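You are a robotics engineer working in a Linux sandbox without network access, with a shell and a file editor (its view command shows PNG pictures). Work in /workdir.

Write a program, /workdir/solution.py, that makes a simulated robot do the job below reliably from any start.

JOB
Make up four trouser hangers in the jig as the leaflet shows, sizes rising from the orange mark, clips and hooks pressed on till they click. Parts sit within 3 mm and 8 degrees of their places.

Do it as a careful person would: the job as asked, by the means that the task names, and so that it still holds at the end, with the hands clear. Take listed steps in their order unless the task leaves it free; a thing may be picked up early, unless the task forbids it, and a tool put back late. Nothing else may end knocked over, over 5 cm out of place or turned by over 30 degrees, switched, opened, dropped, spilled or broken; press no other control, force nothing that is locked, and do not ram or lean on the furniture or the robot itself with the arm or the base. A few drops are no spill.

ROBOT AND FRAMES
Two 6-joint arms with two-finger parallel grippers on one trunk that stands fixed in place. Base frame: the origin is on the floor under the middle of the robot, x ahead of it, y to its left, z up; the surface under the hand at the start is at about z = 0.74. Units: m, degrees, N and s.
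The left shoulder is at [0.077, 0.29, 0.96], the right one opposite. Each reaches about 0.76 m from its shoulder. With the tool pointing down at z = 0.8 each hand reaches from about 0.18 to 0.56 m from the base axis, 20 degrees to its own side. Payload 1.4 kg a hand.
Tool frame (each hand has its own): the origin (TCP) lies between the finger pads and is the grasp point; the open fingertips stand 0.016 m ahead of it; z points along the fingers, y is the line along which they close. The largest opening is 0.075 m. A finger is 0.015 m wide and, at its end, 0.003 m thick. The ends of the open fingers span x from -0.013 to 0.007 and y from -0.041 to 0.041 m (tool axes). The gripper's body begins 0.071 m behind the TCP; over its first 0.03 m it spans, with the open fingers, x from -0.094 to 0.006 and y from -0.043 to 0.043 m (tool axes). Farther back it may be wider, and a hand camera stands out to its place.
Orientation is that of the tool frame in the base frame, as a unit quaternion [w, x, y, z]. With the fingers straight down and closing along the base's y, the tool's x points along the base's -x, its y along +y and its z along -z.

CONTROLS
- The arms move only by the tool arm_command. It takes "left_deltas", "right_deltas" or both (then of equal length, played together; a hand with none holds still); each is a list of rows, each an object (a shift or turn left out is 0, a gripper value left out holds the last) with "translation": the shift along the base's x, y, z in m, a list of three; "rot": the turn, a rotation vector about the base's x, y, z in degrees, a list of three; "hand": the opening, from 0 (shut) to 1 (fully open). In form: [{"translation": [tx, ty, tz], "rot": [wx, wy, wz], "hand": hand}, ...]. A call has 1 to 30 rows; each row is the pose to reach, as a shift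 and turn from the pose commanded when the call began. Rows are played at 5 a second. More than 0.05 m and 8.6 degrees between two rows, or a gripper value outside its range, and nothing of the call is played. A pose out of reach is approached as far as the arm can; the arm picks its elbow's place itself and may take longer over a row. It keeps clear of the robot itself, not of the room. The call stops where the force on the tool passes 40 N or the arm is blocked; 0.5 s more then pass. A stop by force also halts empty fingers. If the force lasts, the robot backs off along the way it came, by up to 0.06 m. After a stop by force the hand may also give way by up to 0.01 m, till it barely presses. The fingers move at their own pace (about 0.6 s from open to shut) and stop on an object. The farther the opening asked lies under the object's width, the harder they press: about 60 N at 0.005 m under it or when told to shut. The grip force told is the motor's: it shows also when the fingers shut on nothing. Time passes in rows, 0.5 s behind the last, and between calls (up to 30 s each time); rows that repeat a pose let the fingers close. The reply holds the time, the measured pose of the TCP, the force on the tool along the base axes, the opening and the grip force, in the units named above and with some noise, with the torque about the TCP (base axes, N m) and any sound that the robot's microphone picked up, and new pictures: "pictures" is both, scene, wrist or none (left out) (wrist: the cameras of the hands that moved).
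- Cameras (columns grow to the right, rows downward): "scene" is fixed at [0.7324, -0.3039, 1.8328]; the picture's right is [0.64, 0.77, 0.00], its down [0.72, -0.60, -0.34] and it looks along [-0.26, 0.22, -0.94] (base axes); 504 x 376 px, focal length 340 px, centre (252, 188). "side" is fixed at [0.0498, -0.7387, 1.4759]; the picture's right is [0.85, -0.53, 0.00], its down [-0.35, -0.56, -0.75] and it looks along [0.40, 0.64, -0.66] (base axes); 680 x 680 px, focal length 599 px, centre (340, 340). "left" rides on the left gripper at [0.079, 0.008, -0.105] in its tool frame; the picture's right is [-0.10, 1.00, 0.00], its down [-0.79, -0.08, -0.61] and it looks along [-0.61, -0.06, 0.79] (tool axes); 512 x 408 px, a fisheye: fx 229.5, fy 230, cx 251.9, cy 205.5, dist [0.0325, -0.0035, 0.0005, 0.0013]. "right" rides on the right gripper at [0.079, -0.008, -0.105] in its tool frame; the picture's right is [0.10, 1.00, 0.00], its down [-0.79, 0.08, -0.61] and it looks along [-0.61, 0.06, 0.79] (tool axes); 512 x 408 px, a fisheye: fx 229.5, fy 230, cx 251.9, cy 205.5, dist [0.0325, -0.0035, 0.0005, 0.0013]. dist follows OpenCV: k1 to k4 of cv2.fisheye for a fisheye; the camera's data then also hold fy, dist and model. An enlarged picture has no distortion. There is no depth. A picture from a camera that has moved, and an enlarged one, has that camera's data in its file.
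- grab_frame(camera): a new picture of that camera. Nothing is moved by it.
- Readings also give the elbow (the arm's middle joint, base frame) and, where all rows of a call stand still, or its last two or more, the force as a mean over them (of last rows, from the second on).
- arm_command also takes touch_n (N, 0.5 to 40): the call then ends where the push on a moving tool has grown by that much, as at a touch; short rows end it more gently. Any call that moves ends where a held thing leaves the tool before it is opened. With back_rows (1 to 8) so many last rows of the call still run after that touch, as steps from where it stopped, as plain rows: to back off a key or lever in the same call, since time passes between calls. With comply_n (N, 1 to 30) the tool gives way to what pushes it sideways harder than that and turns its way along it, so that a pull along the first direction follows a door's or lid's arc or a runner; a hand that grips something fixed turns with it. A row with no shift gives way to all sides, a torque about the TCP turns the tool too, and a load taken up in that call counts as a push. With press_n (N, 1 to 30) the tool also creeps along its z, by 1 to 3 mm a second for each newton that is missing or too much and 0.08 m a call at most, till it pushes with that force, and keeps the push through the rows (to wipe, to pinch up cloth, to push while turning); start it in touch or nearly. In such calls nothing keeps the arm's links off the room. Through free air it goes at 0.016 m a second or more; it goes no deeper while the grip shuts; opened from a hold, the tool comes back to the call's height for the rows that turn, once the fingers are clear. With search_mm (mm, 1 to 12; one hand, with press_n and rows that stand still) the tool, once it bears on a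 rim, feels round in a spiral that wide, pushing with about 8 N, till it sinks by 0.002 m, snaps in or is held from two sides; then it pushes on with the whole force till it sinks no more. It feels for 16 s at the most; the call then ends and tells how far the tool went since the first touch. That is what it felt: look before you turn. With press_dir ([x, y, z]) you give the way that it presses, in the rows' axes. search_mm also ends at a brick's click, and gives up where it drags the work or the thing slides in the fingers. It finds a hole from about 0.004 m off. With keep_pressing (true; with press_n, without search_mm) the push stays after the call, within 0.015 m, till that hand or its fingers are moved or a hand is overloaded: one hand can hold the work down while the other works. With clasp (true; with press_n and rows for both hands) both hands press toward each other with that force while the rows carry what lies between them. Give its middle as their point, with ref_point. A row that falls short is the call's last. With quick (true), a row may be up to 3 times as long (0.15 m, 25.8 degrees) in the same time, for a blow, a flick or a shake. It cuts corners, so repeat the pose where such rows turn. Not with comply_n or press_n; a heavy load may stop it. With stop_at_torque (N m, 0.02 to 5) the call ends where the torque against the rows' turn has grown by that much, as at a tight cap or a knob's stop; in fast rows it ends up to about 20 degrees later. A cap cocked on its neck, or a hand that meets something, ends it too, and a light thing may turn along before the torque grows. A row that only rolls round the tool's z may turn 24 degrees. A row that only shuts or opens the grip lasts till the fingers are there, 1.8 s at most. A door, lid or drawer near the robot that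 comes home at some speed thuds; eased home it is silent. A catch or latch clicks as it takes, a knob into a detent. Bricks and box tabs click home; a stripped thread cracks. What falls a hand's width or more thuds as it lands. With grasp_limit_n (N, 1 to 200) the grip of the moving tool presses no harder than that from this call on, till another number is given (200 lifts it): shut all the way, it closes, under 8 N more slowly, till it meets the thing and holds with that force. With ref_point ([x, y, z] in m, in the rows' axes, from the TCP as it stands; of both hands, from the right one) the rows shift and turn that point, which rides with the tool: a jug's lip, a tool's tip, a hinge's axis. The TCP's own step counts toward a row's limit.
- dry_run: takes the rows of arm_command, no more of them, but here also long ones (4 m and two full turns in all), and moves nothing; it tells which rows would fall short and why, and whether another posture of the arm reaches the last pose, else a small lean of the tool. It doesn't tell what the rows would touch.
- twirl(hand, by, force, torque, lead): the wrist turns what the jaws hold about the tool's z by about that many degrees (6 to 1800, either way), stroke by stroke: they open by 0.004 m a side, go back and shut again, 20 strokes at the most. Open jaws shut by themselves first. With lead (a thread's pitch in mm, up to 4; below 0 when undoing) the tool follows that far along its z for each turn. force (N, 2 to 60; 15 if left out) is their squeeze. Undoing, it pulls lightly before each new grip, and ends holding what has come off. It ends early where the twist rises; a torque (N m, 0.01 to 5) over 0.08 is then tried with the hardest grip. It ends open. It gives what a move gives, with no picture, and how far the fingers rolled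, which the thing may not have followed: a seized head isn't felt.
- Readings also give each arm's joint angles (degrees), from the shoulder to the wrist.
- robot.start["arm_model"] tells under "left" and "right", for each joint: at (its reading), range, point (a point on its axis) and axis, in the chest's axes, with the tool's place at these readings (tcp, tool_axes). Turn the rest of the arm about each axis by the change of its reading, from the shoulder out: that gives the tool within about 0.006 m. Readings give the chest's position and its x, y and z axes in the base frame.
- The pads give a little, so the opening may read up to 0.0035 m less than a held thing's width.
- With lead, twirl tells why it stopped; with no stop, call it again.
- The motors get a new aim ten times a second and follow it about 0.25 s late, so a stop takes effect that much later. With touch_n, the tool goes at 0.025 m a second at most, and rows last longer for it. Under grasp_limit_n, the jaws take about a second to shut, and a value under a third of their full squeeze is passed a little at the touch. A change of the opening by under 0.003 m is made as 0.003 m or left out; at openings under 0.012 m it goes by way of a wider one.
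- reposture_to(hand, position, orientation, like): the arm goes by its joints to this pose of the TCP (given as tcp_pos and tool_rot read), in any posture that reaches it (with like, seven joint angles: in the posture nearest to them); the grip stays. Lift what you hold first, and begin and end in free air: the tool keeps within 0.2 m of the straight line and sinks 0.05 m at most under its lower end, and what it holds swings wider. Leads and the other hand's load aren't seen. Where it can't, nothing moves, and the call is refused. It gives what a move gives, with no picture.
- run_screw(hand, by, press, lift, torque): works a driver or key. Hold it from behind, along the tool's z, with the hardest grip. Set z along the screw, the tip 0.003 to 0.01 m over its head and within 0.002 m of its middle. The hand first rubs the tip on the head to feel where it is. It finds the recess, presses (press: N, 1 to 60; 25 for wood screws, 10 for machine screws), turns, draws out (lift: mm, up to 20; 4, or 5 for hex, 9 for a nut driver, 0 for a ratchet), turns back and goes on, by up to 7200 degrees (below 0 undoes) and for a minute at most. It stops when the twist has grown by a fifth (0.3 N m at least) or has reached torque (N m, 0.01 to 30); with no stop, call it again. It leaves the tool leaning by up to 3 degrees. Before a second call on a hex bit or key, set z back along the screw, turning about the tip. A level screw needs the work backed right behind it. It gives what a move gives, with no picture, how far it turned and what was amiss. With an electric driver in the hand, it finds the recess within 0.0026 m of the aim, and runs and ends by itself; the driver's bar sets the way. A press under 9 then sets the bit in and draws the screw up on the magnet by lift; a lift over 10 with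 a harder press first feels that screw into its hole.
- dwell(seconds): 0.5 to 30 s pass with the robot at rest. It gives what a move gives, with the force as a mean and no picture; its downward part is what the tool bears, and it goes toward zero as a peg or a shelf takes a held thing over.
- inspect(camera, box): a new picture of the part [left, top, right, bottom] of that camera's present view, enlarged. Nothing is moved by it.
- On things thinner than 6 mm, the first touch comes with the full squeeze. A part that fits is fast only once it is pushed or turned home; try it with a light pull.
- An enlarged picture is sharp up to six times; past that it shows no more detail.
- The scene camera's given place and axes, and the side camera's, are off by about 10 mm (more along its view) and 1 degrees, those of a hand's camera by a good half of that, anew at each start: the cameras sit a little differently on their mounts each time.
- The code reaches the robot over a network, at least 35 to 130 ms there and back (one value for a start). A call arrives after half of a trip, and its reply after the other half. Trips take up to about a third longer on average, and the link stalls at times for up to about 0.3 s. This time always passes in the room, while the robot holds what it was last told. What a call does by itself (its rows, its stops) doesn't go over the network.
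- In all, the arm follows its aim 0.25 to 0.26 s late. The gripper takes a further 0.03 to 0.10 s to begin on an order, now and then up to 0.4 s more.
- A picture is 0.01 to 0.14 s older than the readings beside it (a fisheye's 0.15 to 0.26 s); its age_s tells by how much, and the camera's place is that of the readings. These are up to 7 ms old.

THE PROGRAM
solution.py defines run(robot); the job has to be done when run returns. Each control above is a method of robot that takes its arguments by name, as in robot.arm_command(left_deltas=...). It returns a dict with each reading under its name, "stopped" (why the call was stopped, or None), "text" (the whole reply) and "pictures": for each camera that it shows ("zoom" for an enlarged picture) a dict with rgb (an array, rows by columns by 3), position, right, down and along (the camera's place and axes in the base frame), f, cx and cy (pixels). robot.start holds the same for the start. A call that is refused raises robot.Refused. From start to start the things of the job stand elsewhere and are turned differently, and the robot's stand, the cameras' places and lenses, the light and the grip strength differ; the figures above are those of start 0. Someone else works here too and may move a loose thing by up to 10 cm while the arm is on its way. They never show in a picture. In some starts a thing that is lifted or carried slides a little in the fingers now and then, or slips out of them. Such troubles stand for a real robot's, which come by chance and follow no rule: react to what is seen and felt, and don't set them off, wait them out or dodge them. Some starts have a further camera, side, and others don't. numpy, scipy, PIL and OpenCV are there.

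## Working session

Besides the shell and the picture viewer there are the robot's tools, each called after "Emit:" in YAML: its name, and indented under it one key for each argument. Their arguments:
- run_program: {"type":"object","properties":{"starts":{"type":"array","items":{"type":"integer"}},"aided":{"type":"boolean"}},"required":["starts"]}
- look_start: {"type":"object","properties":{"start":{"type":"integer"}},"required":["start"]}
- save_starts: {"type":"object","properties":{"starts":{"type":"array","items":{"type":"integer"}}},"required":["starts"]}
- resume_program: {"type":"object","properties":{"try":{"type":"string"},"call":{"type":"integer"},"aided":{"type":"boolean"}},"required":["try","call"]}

Start 0 reads:
time_s: 0.0
left_tcp_pos: [0.3016, 0.1426, 1.0044]
left_tool_rot: [-0.003, 0.002, 1.0, 0.003]
left_wrist_force: [-0.2, -0.7, 0.6]
left_wrist_torque: [0.0, 0.02, -0.02]
left_finger_gap: 0.075
left_grip_force: 0.2
left_joint angles: [29.0, 12.5, 0.0, 85.2, 82.7, 90.2, 28.8]
left_elbow: [0.127, 0.263, 1.2181]
right_tcp_pos: [0.3126, -0.1176, 0.9788]
right_tool_rot: [0.0, 0.0, 1.0, 0.004]
right_wrist_force: [-0.6, -0.1, 0.3]
right_wrist_torque: [0.0, 0.01, 0.01]
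right_finger_gap: 0.075
right_grip_force: 0.0
right_joint angles: [31.4, 16.5, 0.0, 85.9, 77.4, 89.6, 31.4]
right_elbow: [0.1409, -0.2499, 1.2129]
chest position: [-0.0001, -0.0001, 0.9601]
chest axes: [[1.0, 0.0, 0.0], [0.0, 1.0, 0.0], [0.0, 0.0, 1.0]]
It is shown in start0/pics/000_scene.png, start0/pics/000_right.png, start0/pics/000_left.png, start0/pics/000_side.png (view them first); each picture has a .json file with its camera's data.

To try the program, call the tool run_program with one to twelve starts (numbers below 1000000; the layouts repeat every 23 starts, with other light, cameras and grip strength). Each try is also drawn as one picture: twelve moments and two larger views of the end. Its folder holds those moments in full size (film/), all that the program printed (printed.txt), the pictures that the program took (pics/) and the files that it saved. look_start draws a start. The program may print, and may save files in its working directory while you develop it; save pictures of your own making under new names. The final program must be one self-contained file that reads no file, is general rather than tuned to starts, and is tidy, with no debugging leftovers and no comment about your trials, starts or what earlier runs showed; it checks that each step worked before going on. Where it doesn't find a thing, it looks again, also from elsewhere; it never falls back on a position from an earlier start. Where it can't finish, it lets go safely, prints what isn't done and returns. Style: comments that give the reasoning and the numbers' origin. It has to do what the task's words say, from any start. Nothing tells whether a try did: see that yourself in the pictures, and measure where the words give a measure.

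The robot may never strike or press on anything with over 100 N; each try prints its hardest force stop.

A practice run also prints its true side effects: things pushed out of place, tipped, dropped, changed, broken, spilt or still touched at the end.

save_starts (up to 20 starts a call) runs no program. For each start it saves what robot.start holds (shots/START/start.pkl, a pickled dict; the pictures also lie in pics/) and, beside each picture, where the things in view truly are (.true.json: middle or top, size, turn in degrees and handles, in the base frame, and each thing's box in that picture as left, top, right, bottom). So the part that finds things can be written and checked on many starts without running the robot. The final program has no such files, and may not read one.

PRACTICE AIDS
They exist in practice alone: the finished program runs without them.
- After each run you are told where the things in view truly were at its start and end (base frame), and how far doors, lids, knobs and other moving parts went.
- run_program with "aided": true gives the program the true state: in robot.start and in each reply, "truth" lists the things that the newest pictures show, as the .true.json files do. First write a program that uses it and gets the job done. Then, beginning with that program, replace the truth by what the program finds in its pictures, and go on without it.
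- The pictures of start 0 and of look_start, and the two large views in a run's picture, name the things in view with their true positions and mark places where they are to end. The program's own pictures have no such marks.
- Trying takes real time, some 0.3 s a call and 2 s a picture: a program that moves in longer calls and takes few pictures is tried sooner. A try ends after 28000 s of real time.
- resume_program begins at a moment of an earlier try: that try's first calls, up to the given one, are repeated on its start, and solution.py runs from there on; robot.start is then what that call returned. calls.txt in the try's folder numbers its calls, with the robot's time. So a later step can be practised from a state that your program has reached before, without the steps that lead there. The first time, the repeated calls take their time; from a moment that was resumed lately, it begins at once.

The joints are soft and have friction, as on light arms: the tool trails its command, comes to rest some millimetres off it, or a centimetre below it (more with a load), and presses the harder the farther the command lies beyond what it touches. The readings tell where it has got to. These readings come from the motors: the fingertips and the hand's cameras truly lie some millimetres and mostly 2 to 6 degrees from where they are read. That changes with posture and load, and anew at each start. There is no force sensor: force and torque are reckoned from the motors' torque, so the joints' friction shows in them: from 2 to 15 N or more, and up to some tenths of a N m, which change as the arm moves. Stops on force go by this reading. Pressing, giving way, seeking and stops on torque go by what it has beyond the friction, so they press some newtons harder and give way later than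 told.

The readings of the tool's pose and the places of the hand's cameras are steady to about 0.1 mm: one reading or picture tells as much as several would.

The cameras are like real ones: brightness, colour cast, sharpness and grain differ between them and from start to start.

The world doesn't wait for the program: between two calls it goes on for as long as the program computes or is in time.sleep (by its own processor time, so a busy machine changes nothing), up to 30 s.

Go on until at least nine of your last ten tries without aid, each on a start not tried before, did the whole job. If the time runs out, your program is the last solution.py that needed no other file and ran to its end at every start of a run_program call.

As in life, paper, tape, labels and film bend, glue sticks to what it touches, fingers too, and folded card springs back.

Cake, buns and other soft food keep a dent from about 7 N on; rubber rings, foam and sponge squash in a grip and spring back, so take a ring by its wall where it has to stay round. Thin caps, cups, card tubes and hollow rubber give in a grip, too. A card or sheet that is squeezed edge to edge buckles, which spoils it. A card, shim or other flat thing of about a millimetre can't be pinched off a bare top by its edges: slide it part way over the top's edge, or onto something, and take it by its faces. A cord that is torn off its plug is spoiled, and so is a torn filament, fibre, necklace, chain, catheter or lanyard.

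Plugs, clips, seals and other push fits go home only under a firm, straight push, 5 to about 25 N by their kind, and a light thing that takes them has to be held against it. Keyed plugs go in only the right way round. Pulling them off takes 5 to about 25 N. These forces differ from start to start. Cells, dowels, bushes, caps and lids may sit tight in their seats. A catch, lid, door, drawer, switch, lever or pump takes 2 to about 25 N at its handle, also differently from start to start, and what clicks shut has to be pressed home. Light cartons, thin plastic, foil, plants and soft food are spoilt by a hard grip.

```bash
cd /workdir; ls -laR . | head -50; for f in start0/pics/*.json; do echo $f; cat $f; echo; done; nproc; free -g; python3 -c "import cv2, numpy, scipy; print(cv2.__version__, numpy.__version__, scipy.__version__)"; pip list 2>/dev/null
```

```text
.:
total 16
drwxr-xr-x  4 agent agent 4096 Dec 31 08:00 .
drwxr-xr-x 22 root  root  4096 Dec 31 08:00 ..
drwxr-xr-x  2 agent agent 4096 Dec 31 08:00 pics
drwxr-xr-x  3 agent agent 4096 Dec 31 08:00 start0

./pics:
total 8
drwxr-xr-x 2 agent agent 4096 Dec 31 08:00 .
drwxr-xr-x 4 agent agent 4096 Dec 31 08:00 ..

./start0:
total 12
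drwxr-xr-x 3 agent agent 4096 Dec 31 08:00 .
drwxr-xr-x 4 agent agent 4096 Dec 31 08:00 ..
drwxr-xr-x 2 agent agent 4096 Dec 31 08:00 pics

./start0/pics:
total 1768
drwxr-xr-x 2 agent agent   4096 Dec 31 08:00 .
drwxr-xr-x 3 agent agent   4096 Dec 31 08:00 ..
-rw-r--r-- 1 agent agent    273 Jan  1  1970 000_left.json
-rw-r--r-- 1 agent agent 350636 Jan  1  1970 000_left.png
-rw-r--r-- 1 agent agent    274 Jan  1  1970 000_right.json
-rw-r--r-- 1 agent agent 322779 Jan  1  1970 000_right.png
-rw-r--r-- 1 agent agent    198 Jan  1  1970 000_scene.json
-rw-r--r-- 1 agent agent 386348 Jan  1  1970 000_scene.png
-rw-r--r-- 1 agent agent    195 Jan  1  1970 000_side.json
-rw-r--r-- 1 agent agent 717797 Jan  1  1970 000_side.png
start0/pics/000_left.json
{"position": [0.2238, 0.1502, 1.1102], "right": [0.0995, 0.995, 0.0049], "down": [0.7901, -0.082, 0.6075], "along": [0.6048, -0.0566, -0.7943], "f": 229.5, "cx": 251.9, "cy": 205.5, "fy": 230.0, "dist": [0.0325, -0.0035, 0.0005, 0.0013], "model": "fisheye", "age_s": 0.214}
start0/pics/000_right.json
{"position": [0.2324, -0.1262, 1.0843], "right": [-0.0986, 0.9951, 0.0066], "down": [0.787, 0.0739, 0.6124], "along": [0.6089, 0.0656, -0.7905], "f": 229.5, "cx": 251.9, "cy": 205.5, "fy": 230.0, "dist": [0.0325, -0.0035, 0.0005, 0.0013], "model": "fisheye", "age_s": 0.216}
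start0/pics/000_scene.json
{"position": [0.7324, -0.3039, 1.8328], "right": [0.6377, 0.7703, 0.0], "down": [0.7244, -0.5998, -0.3397], "along": [-0.2617, 0.2166, -0.9405], "f": 340.4, "cx": 252.0, "cy": 188.0, "age_s": 0.079}
start0/pics/000_side.json
{"position": [0.0498, -0.7387, 1.4759], "right": [0.8469, -0.5318, 0.0], "down": [-0.351, -0.559, -0.7512], "along": [0.3995, 0.6362, -0.66], "f": 598.9, "cx": 340.0, "cy": 340.0, "age_s": 0.113}
2
               total        used        free      shared  buff/cache   available
Mem:               3           0           3           0           0           3
Swap:              0           0           0
4.12.0 2.3.5 1.16.1
```

View /workdir/start0/pics/000_scene.png

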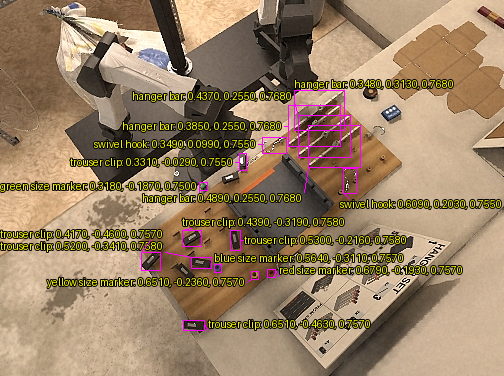

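View /workdir/start0/pics/000_right.png

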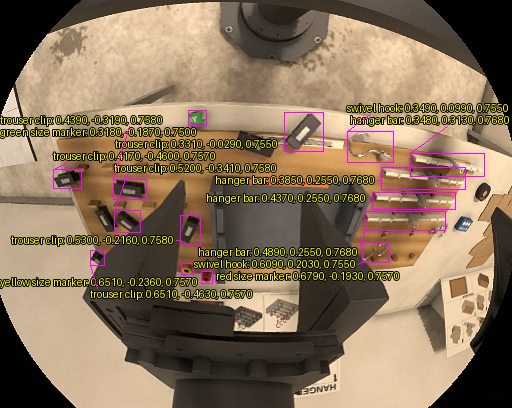

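View /workdir/start0/pics/000_left.png

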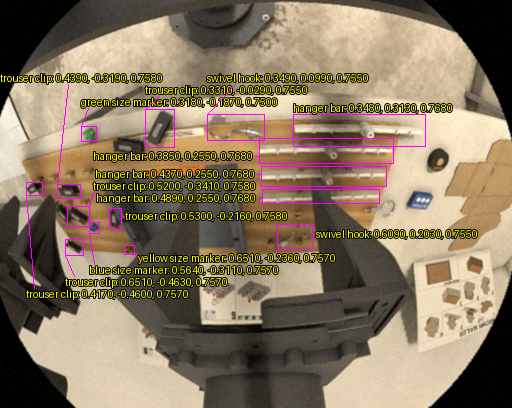

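View /workdir/start0/pics/000_side.png

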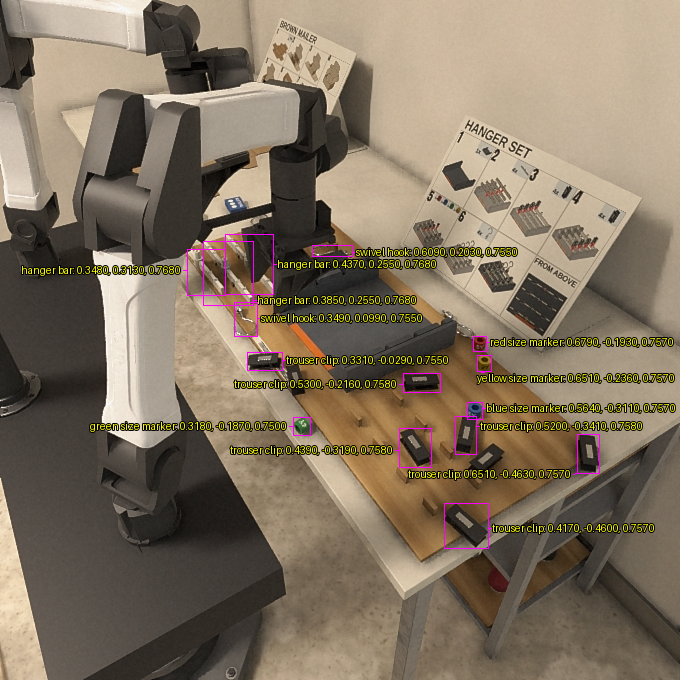

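Emit:
save_starts:
  starts: [0,1,2,3,4,5,6,7,8,9,10,11,12,13,14,15,16,17,18,19]

```text
shots/0: start.pkl, pics/000_scene.true.json, pics/000_right.true.json, pics/000_left.true.json, pics/000_side.true.json
shots/1: start.pkl, pics/000_scene.true.json, pics/000_right.true.json, pics/000_left.true.json, pics/000_side.true.json
shots/2: start.pkl, pics/000_scene.true.json, pics/000_right.true.json, pics/000_left.true.json, pics/000_side.true.json
shots/3: start.pkl, pics/000_scene.true.json, pics/000_right.true.json, pics/000_left.true.json, pics/000_side.true.json
shots/4: start.pkl, pics/000_scene.true.json, pics/000_right.true.json, pics/000_left.true.json, pics/000_side.true.json
shots/5: start.pkl, pics/000_scene.true.json, pics/000_right.true.json, pics/000_left.true.json, pics/000_side.true.json
shots/6: start.pkl, pics/000_scene.true.json, pics/000_right.true.json, pics/000_left.true.json, pics/000_side.true.json
shots/7: start.pkl, pics/000_scene.true.json, pics/000_right.true.json, pics/000_left.true.json, pics/000_side.true.json
shots/8: start.pkl, pics/000_scene.true.json, pics/000_right.true.json, pics/000_left.true.json, pics/000_side.true.json
shots/9: start.pkl, pics/000_scene.true.json, pics/000_right.true.json, pics/000_left.true.json, pics/000_side.true.json
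shots/10: start.pkl, pics/000_scene.true.json, pics/000_right.true.json, pics/000_left.true.json, pics/000_side.true.json
shots/11: start.pkl, pics/000_scene.true.json, pics/000_right.true.json, pics/000_left.true.json, pics/000_side.true.json
shots/12: start.pkl, pics/000_scene.true.json, pics/000_right.true.json, pics/000_left.true.json, pics/000_side.true.json
shots/13: start.pkl, pics/000_scene.true.json, pics/000_right.true.json, pics/000_left.true.json, pics/000_side.true.json
shots/14: start.pkl, pics/000_scene.true.json, pics/000_right.true.json, pics/000_left.true.json, pics/000_side.true.json
shots/15: start.pkl, pics/000_scene.true.json, pics/000_right.true.json, pics/000_left.true.json, pics/000_side.true.json
shots/16: start.pkl, pics/000_scene.true.json, pics/000_right.true.json, pics/000_left.true.json, pics/000_side.true.json
shots/17: start.pkl, pics/000_scene.true.json, pics/000_right.true.json, pics/000_left.true.json, pics/000_side.true.json
shots/18: start.pkl, pics/000_scene.true.json, pics/000_right.true.json, pics/000_left.true.json, pics/000_side.true.json
shots/19: start.pkl, pics/000_scene.true.json, pics/000_right.true.json, pics/000_left.true.json, pics/000_side.true.json
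```

Emit:
save_starts:
  starts: [20,21,22,23,24,25,46]

```text
shots/20: start.pkl, pics/000_scene.true.json, pics/000_right.true.json, pics/000_left.true.json, pics/000_side.true.json
shots/21: start.pkl, pics/000_scene.true.json, pics/000_right.true.json, pics/000_left.true.json, pics/000_side.true.json
shots/22: start.pkl, pics/000_scene.true.json, pics/000_right.true.json, pics/000_left.true.json, pics/000_side.true.json
shots/23: start.pkl, pics/000_scene.true.json, pics/000_right.true.json, pics/000_left.true.json, pics/000_side.true.json
shots/24: start.pkl, pics/000_scene.true.json, pics/000_right.true.json, pics/000_left.true.json, pics/000_side.true.json
shots/25: start.pkl, pics/000_scene.true.json, pics/000_right.true.json, pics/000_left.true.json, pics/000_side.true.json
shots/46: start.pkl, pics/000_scene.true.json, pics/000_right.true.json, pics/000_left.true.json, pics/000_side.true.json
```

```bash
cd /workdir; ls -R shots/0; cat shots/0/pics/000_scene.true.json; echo; python3 -c "
import pickle
d=pickle.load(open('shots/0/start.pkl','rb'))
for k,v in d.items():
    if k=='pictures':
        for c,p in v.items(): print(c,{a:(b if a!='rgb' else b.shape) for a,b in p.items()})
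    else: print(k,v)
"
```

```text
shots/0:
pics
start.pkl

shots/0/pics:
000_left.json
000_left.png
000_left.true.json
000_right.json
000_right.png
000_right.true.json
000_scene.json
000_scene.png
000_scene.true.json
000_side.json
000_side.png
000_side.true.json
{"time_s": 0.0, "things": [{"name": "hanger bar", "centre": [0.385, 0.255, 0.768], "size": [0.24, 0.02, 0.038], "yaw": -90.0, "tilt": 0, "foot_top_z": [0.749, 0.787], "box": [288, 105, 340, 146]}, {"name": "yellow size marker", "centre": [0.651, -0.236, 0.757], "size": [0.022, 0.022, 0.016], "yaw": 93.0, "tilt": 0, "foot_top_z": [0.749, 0.765], "box": [251, 271, 258, 279]}, {"name": "hanger bar", "centre": [0.437, 0.255, 0.768], "size": [0.24, 0.02, 0.038], "yaw": -90.0, "tilt": 0, "foot_top_z": [0.749, 0.787], "box": [298, 115, 350, 157]}, {"name": "green size marker", "centre": [0.318, -0.187, 0.75], "size": [0.022, 0.022, 0.016], "yaw": 100.0, "tilt": 90, "foot_top_z": [0.736, 0.765], "box": [199, 182, 207, 190]}, {"name": "hanger bar", "centre": [0.489, 0.255, 0.768], "size": [0.24, 0.02, 0.038], "yaw": -90.0, "tilt": 0, "foot_top_z": [0.749, 0.787], "box": [308, 125, 360, 167]}, {"name": "blue size marker", "centre": [0.564, -0.311, 0.757], "size": [0.022, 0.022, 0.016], "yaw": -67.0, "tilt": 0, "foot_top_z": [0.749, 0.765], "box": [214, 264, 221, 272]}, {"name": "hanger bar", "centre": [0.348, 0.313, 0.768], "size": [0.24, 0.02, 0.038], "yaw": 91.0, "tilt": 0, "foot_top_z": [0.749, 0.787], "box": [294, 90, 344, 130]}, {"name": "red size marker", "centre": [0.679, -0.193, 0.757], "size": [0.022, 0.022, 0.016], "yaw": -35.0, "tilt": 0, "foot_top_z": [0.749, 0.765], "box": [267, 269, 275, 277]}, {"name": "trouser clip", "centre": [0.53, -0.216, 0.758], "size": [0.022, 0.019, 0.056], "yaw": -116.0, "tilt": 88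, "foot_top_z": [0.747, 0.768], "box": [230, 230, 240, 250]}, {"name": "trouser clip", "centre": [0.651, -0.463, 0.757], "size": [0.022, 0.019, 0.056], "yaw": -43.0, "tilt": 89, "foot_top_z": [0.747, 0.767], "box": [183, 320, 204, 330]}, {"name": "swivel hook", "centre": [0.609, 0.203, 0.755], "size": [0.045, 0.015, 0.094], "yaw": -144.0, "tilt": 95, "foot_top_z": [0.743, 0.767], "box": [343, 168, 356, 193]}, {"name": "trouser clip", "centre": [0.331, -0.029, 0.755], "size": [0.022, 0.019, 0.056], "yaw": 53.0, "tilt": 78, "foot_top_z": [0.739, 0.772], "box": [239, 153, 246, 170]}, {"name": "trouser clip", "centre": [0.52, -0.341, 0.758], "size": [0.022, 0.019, 0.056], "yaw": -49.0, "tilt": 88, "foot_top_z": [0.747, 0.768], "box": [191, 257, 211, 268]}, {"name": "swivel hook", "centre": [0.349, 0.099, 0.755], "size": [0.045, 0.015, 0.094], "yaw": -13.0, "tilt": 95, "foot_top_z": [0.743, 0.767], "box": [262, 137, 286, 153]}, {"name": "trouser clip", "centre": [0.417, -0.46, 0.757], "size": [0.022, 0.019, 0.056], "yaw": -170.0, "tilt": 88, "foot_top_z": [0.747, 0.768], "box": [141, 252, 160, 270]}, {"name": "trouser clip", "centre": [0.439, -0.319, 0.758], "size": [0.022, 0.019, 0.056], "yaw": 173.0, "tilt": 88, "foot_top_z": [0.747, 0.768], "box": [182, 230, 201, 246]}]}
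stopped None
text time_s: 0.0
left_tcp_pos: [0.3016, 0.1426, 1.0044]
left_tool_rot: [-0.003, 0.002, 1.0, 0.003]
left_wrist_force: [-0.2, -0.7, 0.6]
left_wrist_torque: [0.0, 0.02, -0.02]
left_finger_gap: 0.075
left_grip_force: 0.2
left_joint angles: [29.0, 12.5, 0.0, 85.2, 82.7, 90.2, 28.8]
left_elbow: [0.127, 0.263, 1.2181]
right_tcp_pos: [0.3126, -0.1176, 0.9788]
right_tool_rot: [0.0, 0.0, 1.0, 0.004]
right_wrist_force: [-0.6, -0.1, 0.3]
right_wrist_torque: [0.0, 0.01, 0.01]
right_finger_gap: 0.075
right_grip_force: 0.0
right_joint angles: [31.4, 16.5, 0.0, 85.9, 77.4, 89.6, 31.4]
right_elbow: [0.1409, -0.2499, 1.2129]
chest position: [-0.0001, -0.0001, 0.9601]
chest axes: [[1.0, 0.0, 0.0], [0.0, 1.0, 0.0], [0.0, 0.0, 1.0]]
time_s 0.0
left_tcp_pos [0.3016, 0.1426, 1.0044]
left_tool_rot [-0.003, 0.002, 1.0, 0.003]
left_wrist_force [-0.2, -0.7, 0.6]
left_wrist_torque [0.0, 0.02, -0.02]
left_finger_gap 0.075
left_grip_force 0.2
left_joint angles [29.0, 12.5, 0.0, 85.2, 82.7, 90.2, 28.8]
left_elbow [0.127, 0.263, 1.2181]
right_tcp_pos [0.3126, -0.1176, 0.9788]
right_tool_rot [0.0, 0.0, 1.0, 0.004]
right_wrist_force [-0.6, -0.1, 0.3]
right_wrist_torque [0.0, 0.01, 0.01]
right_finger_gap 0.075
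right_grip_force 0.0
right_joint angles [31.4, 16.5, 0.0, 85.9, 77.4, 89.6, 31.4]
right_elbow [0.1409, -0.2499, 1.2129]
chest position [-0.0001, -0.0001, 0.9601]
chest axes [[1.0, 0.0, 0.0], [0.0, 1.0, 0.0], [0.0, 0.0, 1.0]]
scene {'position': array([ 0.7324, -0.3039,  1.8328]), 'right': array([0.6377, 0.7703, 0.    ]), 'down': array([ 0.7244, -0.5998, -0.3397]), 'along': array([-0.2617,  0.2166, -0.9405]), 'f': 340.4, 'cx': 252.0, 'cy': 188.0, 'age_s': 0.079, 'rgb': (376, 504, 3)}
right {'position': array([ 0.2324, -0.1262,  1.0843]), 'right': array([-0.0986,  0.9951,  0.0066]), 'down': array([0.787 , 0.0739, 0.6124]), 'along': array([ 0.6089,  0.0656, -0.7905]), 'f': 229.5, 'cx': 251.9, 'cy': 205.5, 'fy': 230.0, 'dist': array([ 0.0325, -0.0035,  0.0005,  0.0013]), 'model': 'fisheye', 'age_s': 0.216, 'rgb': (408, 512, 3)}
left {'position': array([0.2238, 0.1502, 1.1102]), 'right': array([0.0995, 0.995 , 0.0049]), 'down': array([ 0.7901, -0.082 ,  0.6075]), 'along': array([ 0.6048, -0.0566, -0.7943]), 'f': 229.5, 'cx': 251.9, 'cy': 205.5, 'fy': 230.0, 'dist': array([ 0.0325, -0.0035,  0.0005,  0.0013]), 'model': 'fisheye', 'age_s': 0.214, 'rgb': (408, 512, 3)}
side {'position': array([ 0.0498, -0.7387,  1.4759]), 'right': array([ 0.8469, -0.5318,  0.    ]), 'down': array([-0.351 , -0.559 , -0.7512]), 'along': array([ 0.3995,  0.6362, -0.66  ]), 'f': 598.9, 'cx': 340.0, 'cy': 340.0, 'age_s': 0.113, 'rgb': (680, 680, 3)}
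arm_model {'left': {'at': [28.97, 12.51, 0.0, 85.18, 82.75, 90.16, 28.8], 'range': [[-148.0, 173.0], [-88.0, 118.0], [0.0, 0.0], [2.0, 175.0], [-88.0, 88.0], [2.0, 178.0], [-118.0, 118.0]], 'point': [[0.06, 0.3, -0.0409], [0.0775, 0.2903, 0.0], [0.0775, 0.2903, 0.0], [0.1275, 0.2626, 0.2577], [0.3469, 0.1411, 0.2844], [0.381, 0.1223, 0.2102], [0.3463, 0.1416, 0.1752]], 'axis': [[0.0, 0.0, -1.0], [0.4844, 0.8749, 0.0], [0.0, 0.0, 0.0], [0.4844, 0.8749, 0.0], [0.4844, 0.8749, 0.0], [0.8749, -0.4843, -0.0074], [0.0051, -0.0061, 1.0]], 'slides': [False, False, False, False, False, False, False], 'tcp': [0.3016, 0.1425, 0.0444], 'tool_axes': [[-1.0, 0.003, 0.0052], [0.003, 1.0, 0.0061], [-0.0051, 0.0061, -1.0]]}, 'right': {'at': [31.41, 16.5, 0.0, 85.88, 77.41, 89.63, 31.41], 'range': [[-148.0, 173.0], [-88.0, 118.0], [0.0, 0.0], [2.0, 175.0], [-88.0, 88.0], [2.0, 178.0], [-118.0, 118.0]], 'point': [[0.06, -0.3, -0.0409], [0.0771, -0.2896, 0.0], [0.0771, -0.2896, 0.0], [0.141, -0.2505, 0.2531], [0.3563, -0.1191, 0.2592], [0.3902, -0.0983, 0.1854], [0.3565, -0.1187, 0.1499]], 'axis': [[0.0, 0.0, 1.0], [-0.5212, 0.8535, 0.0], [0.0, 0.0, 0.0], [-0.5212, 0.8535, 0.0], [-0.5212, 0.8535, 0.0], [-0.8534, -0.5212, -0.0037], [-0.0002, 0.0074, -1.0]], 'slides': [False, False, False, False, False, False, False], 'tcp': [0.3125, -0.1177, 0.0189], 'tool_axes': [[-1.0, 0.0, 0.0002], [0.0, 1.0, 0.0074], [-0.0002, 0.0074, -1.0]]}}
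```

```bash
cd /workdir; mkdir -p dev view; cat > dev/mont.py <<'E'
import cv2, numpy as np, sys
def mont(ims, cols, path, scale=1):
    ims=[cv2.resize(i,None,fx=scale,fy=scale,interpolation=cv2.INTER_CUBIC if scale>1 else cv2.INTER_AREA) if scale!=1 else i for i in ims]
    h=max(i.shape[0] for i in ims); w=max(i.shape[1] for i in ims)
    rows=(len(ims)+cols-1)//cols
    M=np.zeros((rows*h,cols*w,3),np.uint8)
    for k,i in enumerate(ims):
        if i.ndim==2: i=np.dstack([i]*3)
        M[k//cols*h:k//cols*h+i.shape[0],k%cols*w:k%cols*w+i.shape[1]]=i
    cv2.imwrite(path,M)
if __name__=='__main__':
    out,cols,scale=sys.argv[1],int(sys.argv[2]),float(sys.argv[3])
    mont([cv2.imread(f) for f in sys.argv[4:]],cols,out,scale)
E
python3 dev/mont.py view/a.png 3 1 shots/{1,2,3,4,5,6}/pics/000_side.png
cat > solution.py <<'E'
def run(robot):
    r=robot.inspect(camera='side', box=[400,110,650,345])
    print(r['text'], {k:(v if k!='rgb' else v.shape) for k,v in r['pictures']['zoom'].items()})
    for b in ([410,120,530,240],[500,140,620,260],[400,190,520,310],[480,220,600,340],[280,260,470,400],[170,220,290,340],[230,300,340,440],[420,300,520,430],[390,400,520,500]):
        r=robot.inspect(camera='side', box=b)
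    for b in ([270,220,470,376],[230,140,350,260],[270,80,390,200],[130,210,290,340]):
        r=robot.inspect(camera='scene', box=b)
    for b in ([255,105,425,215],[300,105,400,175],[200,105,280,155],[260,210,330,260]):
        r=robot.inspect(camera='left', box=b)
        print(r['text'], {k:(v if k!='rgb' else v.shape) for k,v in r['pictures']['zoom'].items()})
    for b in ([230,100,400,175],[175,100,225,140]):
        r=robot.inspect(camera='right', box=b)
E
```

```text
(no output)
```

Emit:
run_program:
  starts: [0]
  aided: true

```text
start 0: the program ran to its end; ended at 1 s after 20 calls; force stops 0; side effects: none; picture: runs/003_start0/film.png
truly, at the start (base frame, m): hanger bar middle [0.385, 0.255, 0.768], turned -90.0 degrees; yellow size marker middle [0.651, -0.236, 0.757], turned 93.0 degrees; hanger bar middle [0.437, 0.255, 0.768], turned -90.0 degrees; green size marker middle [0.318, -0.187, 0.75], turned 100.0 degrees; hanger bar middle [0.489, 0.255, 0.768], turned -90.0 degrees; blue size marker middle [0.564, -0.311, 0.757], turned -67.0 degrees; hanger bar middle [0.348, 0.313, 0.768], turned 91.0 degrees; red size marker middle [0.679, -0.193, 0.757], turned -35.0 degrees; trouser clip middle [0.53, -0.216, 0.758], turned -116.0 degrees; trouser clip middle [0.651, -0.463, 0.757], turned -43.0 degrees; swivel hook middle [0.609, 0.203, 0.755], turned -144.0 degrees; trouser clip middle [0.331, -0.029, 0.755], turned 53.0 degrees; trouser clip middle [0.52, -0.341, 0.758], turned -49.0 degrees; swivel hook middle [0.349, 0.099, 0.755], turned -13.0 degrees; trouser clip middle [0.417, -0.46, 0.757], turned -170.0 degrees; trouser clip middle [0.439, -0.319, 0.758], turned 173.0 degrees
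truly, at the end (base frame, m): hanger bar middle [0.385, 0.255, 0.768], turned -90.0 degrees; yellow size marker middle [0.651, -0.236, 0.757], turned 93.0 degrees; hanger bar middle [0.437, 0.255, 0.768], turned -90.0 degrees; green size marker middle [0.318, -0.187, 0.75], turned 100.0 degrees; hanger bar middle [0.489, 0.255, 0.768], turned -90.0 degrees; blue size marker middle [0.564, -0.311, 0.757], turned -67.0 degrees; hanger bar middle [0.348, 0.313, 0.768], turned 91.0 degrees; red size marker middle [0.679, -0.193, 0.757], turned -35.0 degrees; trouser clip middle [0.53, -0.216, 0.758], turned -116.0 degrees; trouser clip middle [0.651, -0.463, 0.757], turned -43.0 degrees; swivel hook middle [0.609, 0.203, 0.755], turned -144.0 degrees; trouser clip middle [0.331, -0.029, 0.755], turned 53.0 degrees; trouser clip middle [0.52, -0.341, 0.758], turned -49.0 degrees; swivel hook middle [0.349, 0.099, 0.755], turned -13.0 degrees; trouser clip middle [0.417, -0.46, 0.757], turned -170.0 degrees; trouser clip middle [0.439, -0.319, 0.758], turned 173.0 degrees
2.72 times; it has an f, cx and cy of its own {'position': array([ 0.0498, -0.7387,  1.4759]), 'right': array([ 0.8469, -0.5318,  0.    ]), 'down': array([-0.351 , -0.559 , -0.7512]), 'along': array([ 0.3995,  0.6362, -0.66  ]), 'f': 1629.1, 'cx': -163.2, 'cy': 646.0, 'age_s': 0.107, 'rgb': (680, 680, 3)}
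2.28 times; it has an f, cx and cy of its own {'position': array([0.2238, 0.1502, 1.1102]), 'right': array([0.0995, 0.995 , 0.005 ]), 'down': array([ 0.7901, -0.0821,  0.6075]), 'along': array([ 0.6049, -0.0565, -0.7942]), 'f': 524.3, 'cx': -7.4, 'cy': 393.1, 'age_s': 0.24, 'rgb': (512, 512, 3)}
3.83 times; it has an f, cx and cy of its own {'position': array([0.2238, 0.1502, 1.1102]), 'right': array([0.0995, 0.995 , 0.005 ]), 'down': array([ 0.7901, -0.0821,  0.6075]), 'along': array([ 0.6049, -0.0565, -0.7942]), 'f': 878.8, 'cx': -187.7, 'cy': 552.0, 'age_s': 0.233, 'rgb': (512, 512, 3)}
5.95 times; it has an f, cx and cy of its own {'position': array([0.2238, 0.1502, 1.1102]), 'right': array([0.0995, 0.995 , 0.005 ]), 'down': array([ 0.7901, -0.0821,  0.6075]), 'along': array([ 0.6049, -0.0565, -0.7942]), 'f': 1366.3, 'cx': 333.2, 'cy': 730.5, 'age_s': 0.217, 'rgb': (512, 512, 3)}
6.90 times; it has an f, cx and cy of its own {'position': array([0.2238, 0.1502, 1.1102]), 'right': array([0.0995, 0.995 , 0.005 ]), 'down': array([ 0.7901, -0.0821,  0.6075]), 'along': array([ 0.6049, -0.0565, -0.7942]), 'f': 1583.6, 'cx': -56.5, 'cy': 42.3, 'age_s': 0.233, 'rgb': (512, 512, 3)}
```

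View /workdir/view/a.png

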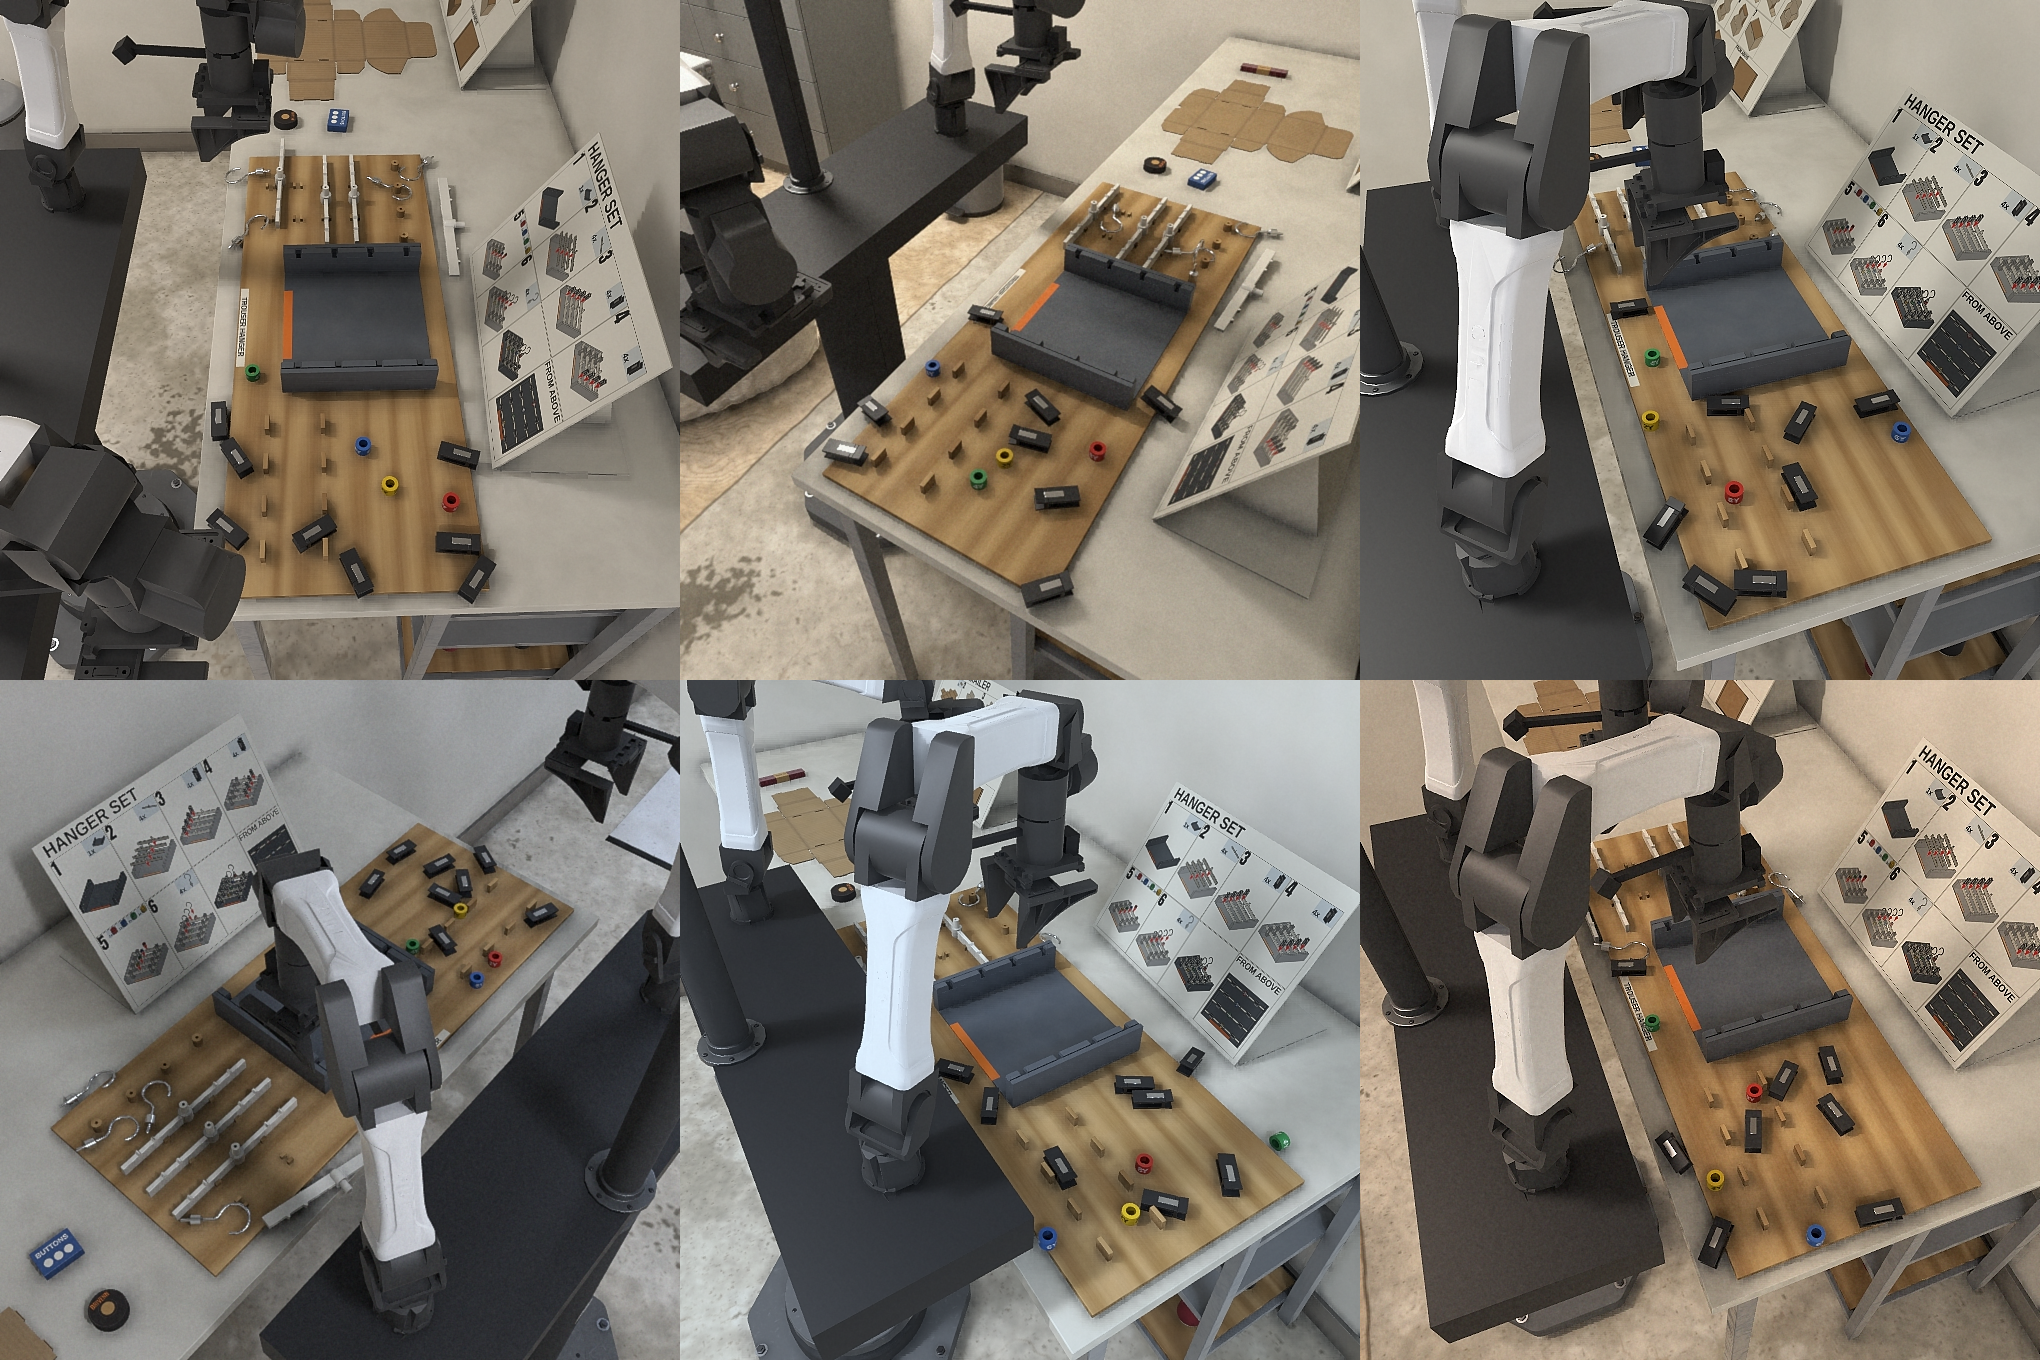

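```bash
cd /workdir; ls runs/003_start0 runs/003_start0/pics; cat runs/003_start0/calls.txt | head
```

```text
runs/003_start0:
calls.txt
film
film.png
pics
printed.txt
solution.py

runs/003_start0/pics:
000_left.json
000_left.png
000_right.json
000_right.png
000_scene.json
000_scene.png
000_side.json
000_side.png
001_zoom.json
001_zoom.png
002_zoom.json
002_zoom.png
003_zoom.json
003_zoom.png
004_zoom.json
004_zoom.png
005_zoom.json
005_zoom.png
006_zoom.json
006_zoom.png
007_zoom.json
007_zoom.png
008_zoom.json
008_zoom.png
009_zoom.json
009_zoom.png
010_zoom.json
010_zoom.png
011_zoom.json
011_zoom.png
012_zoom.json
012_zoom.png
013_zoom.json
013_zoom.png
014_zoom.json
014_zoom.png
015_zoom.json
015_zoom.png
016_zoom.json
016_zoom.png
017_zoom.json
017_zoom.png
018_zoom.json
018_zoom.png
019_zoom.json
019_zoom.png
020_zoom.json
020_zoom.png
1 0.1 s inspect
2 0.1 s inspect
3 0.2 s inspect
4 0.2 s inspect
5 0.3 s inspect
6 0.3 s inspect
7 0.4 s inspect
8 0.4 s inspect
9 0.5 s inspect
10 0.5 s inspect
```

```bash
cd /workdir; python3 dev/mont.py view/a.png 2 1 runs/003_start0/pics/00{2,3,4,5}_zoom.png;  python3 dev/mont.py view/b.png 3 1 runs/003_start0/pics/0{06,07,08,09,10,11}_zoom.png; python3 dev/mont.py view/c.png 3 1 runs/003_start0/pics/0{15,16,17,18,19,20}_zoom.png
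```

```text
(no output)
```

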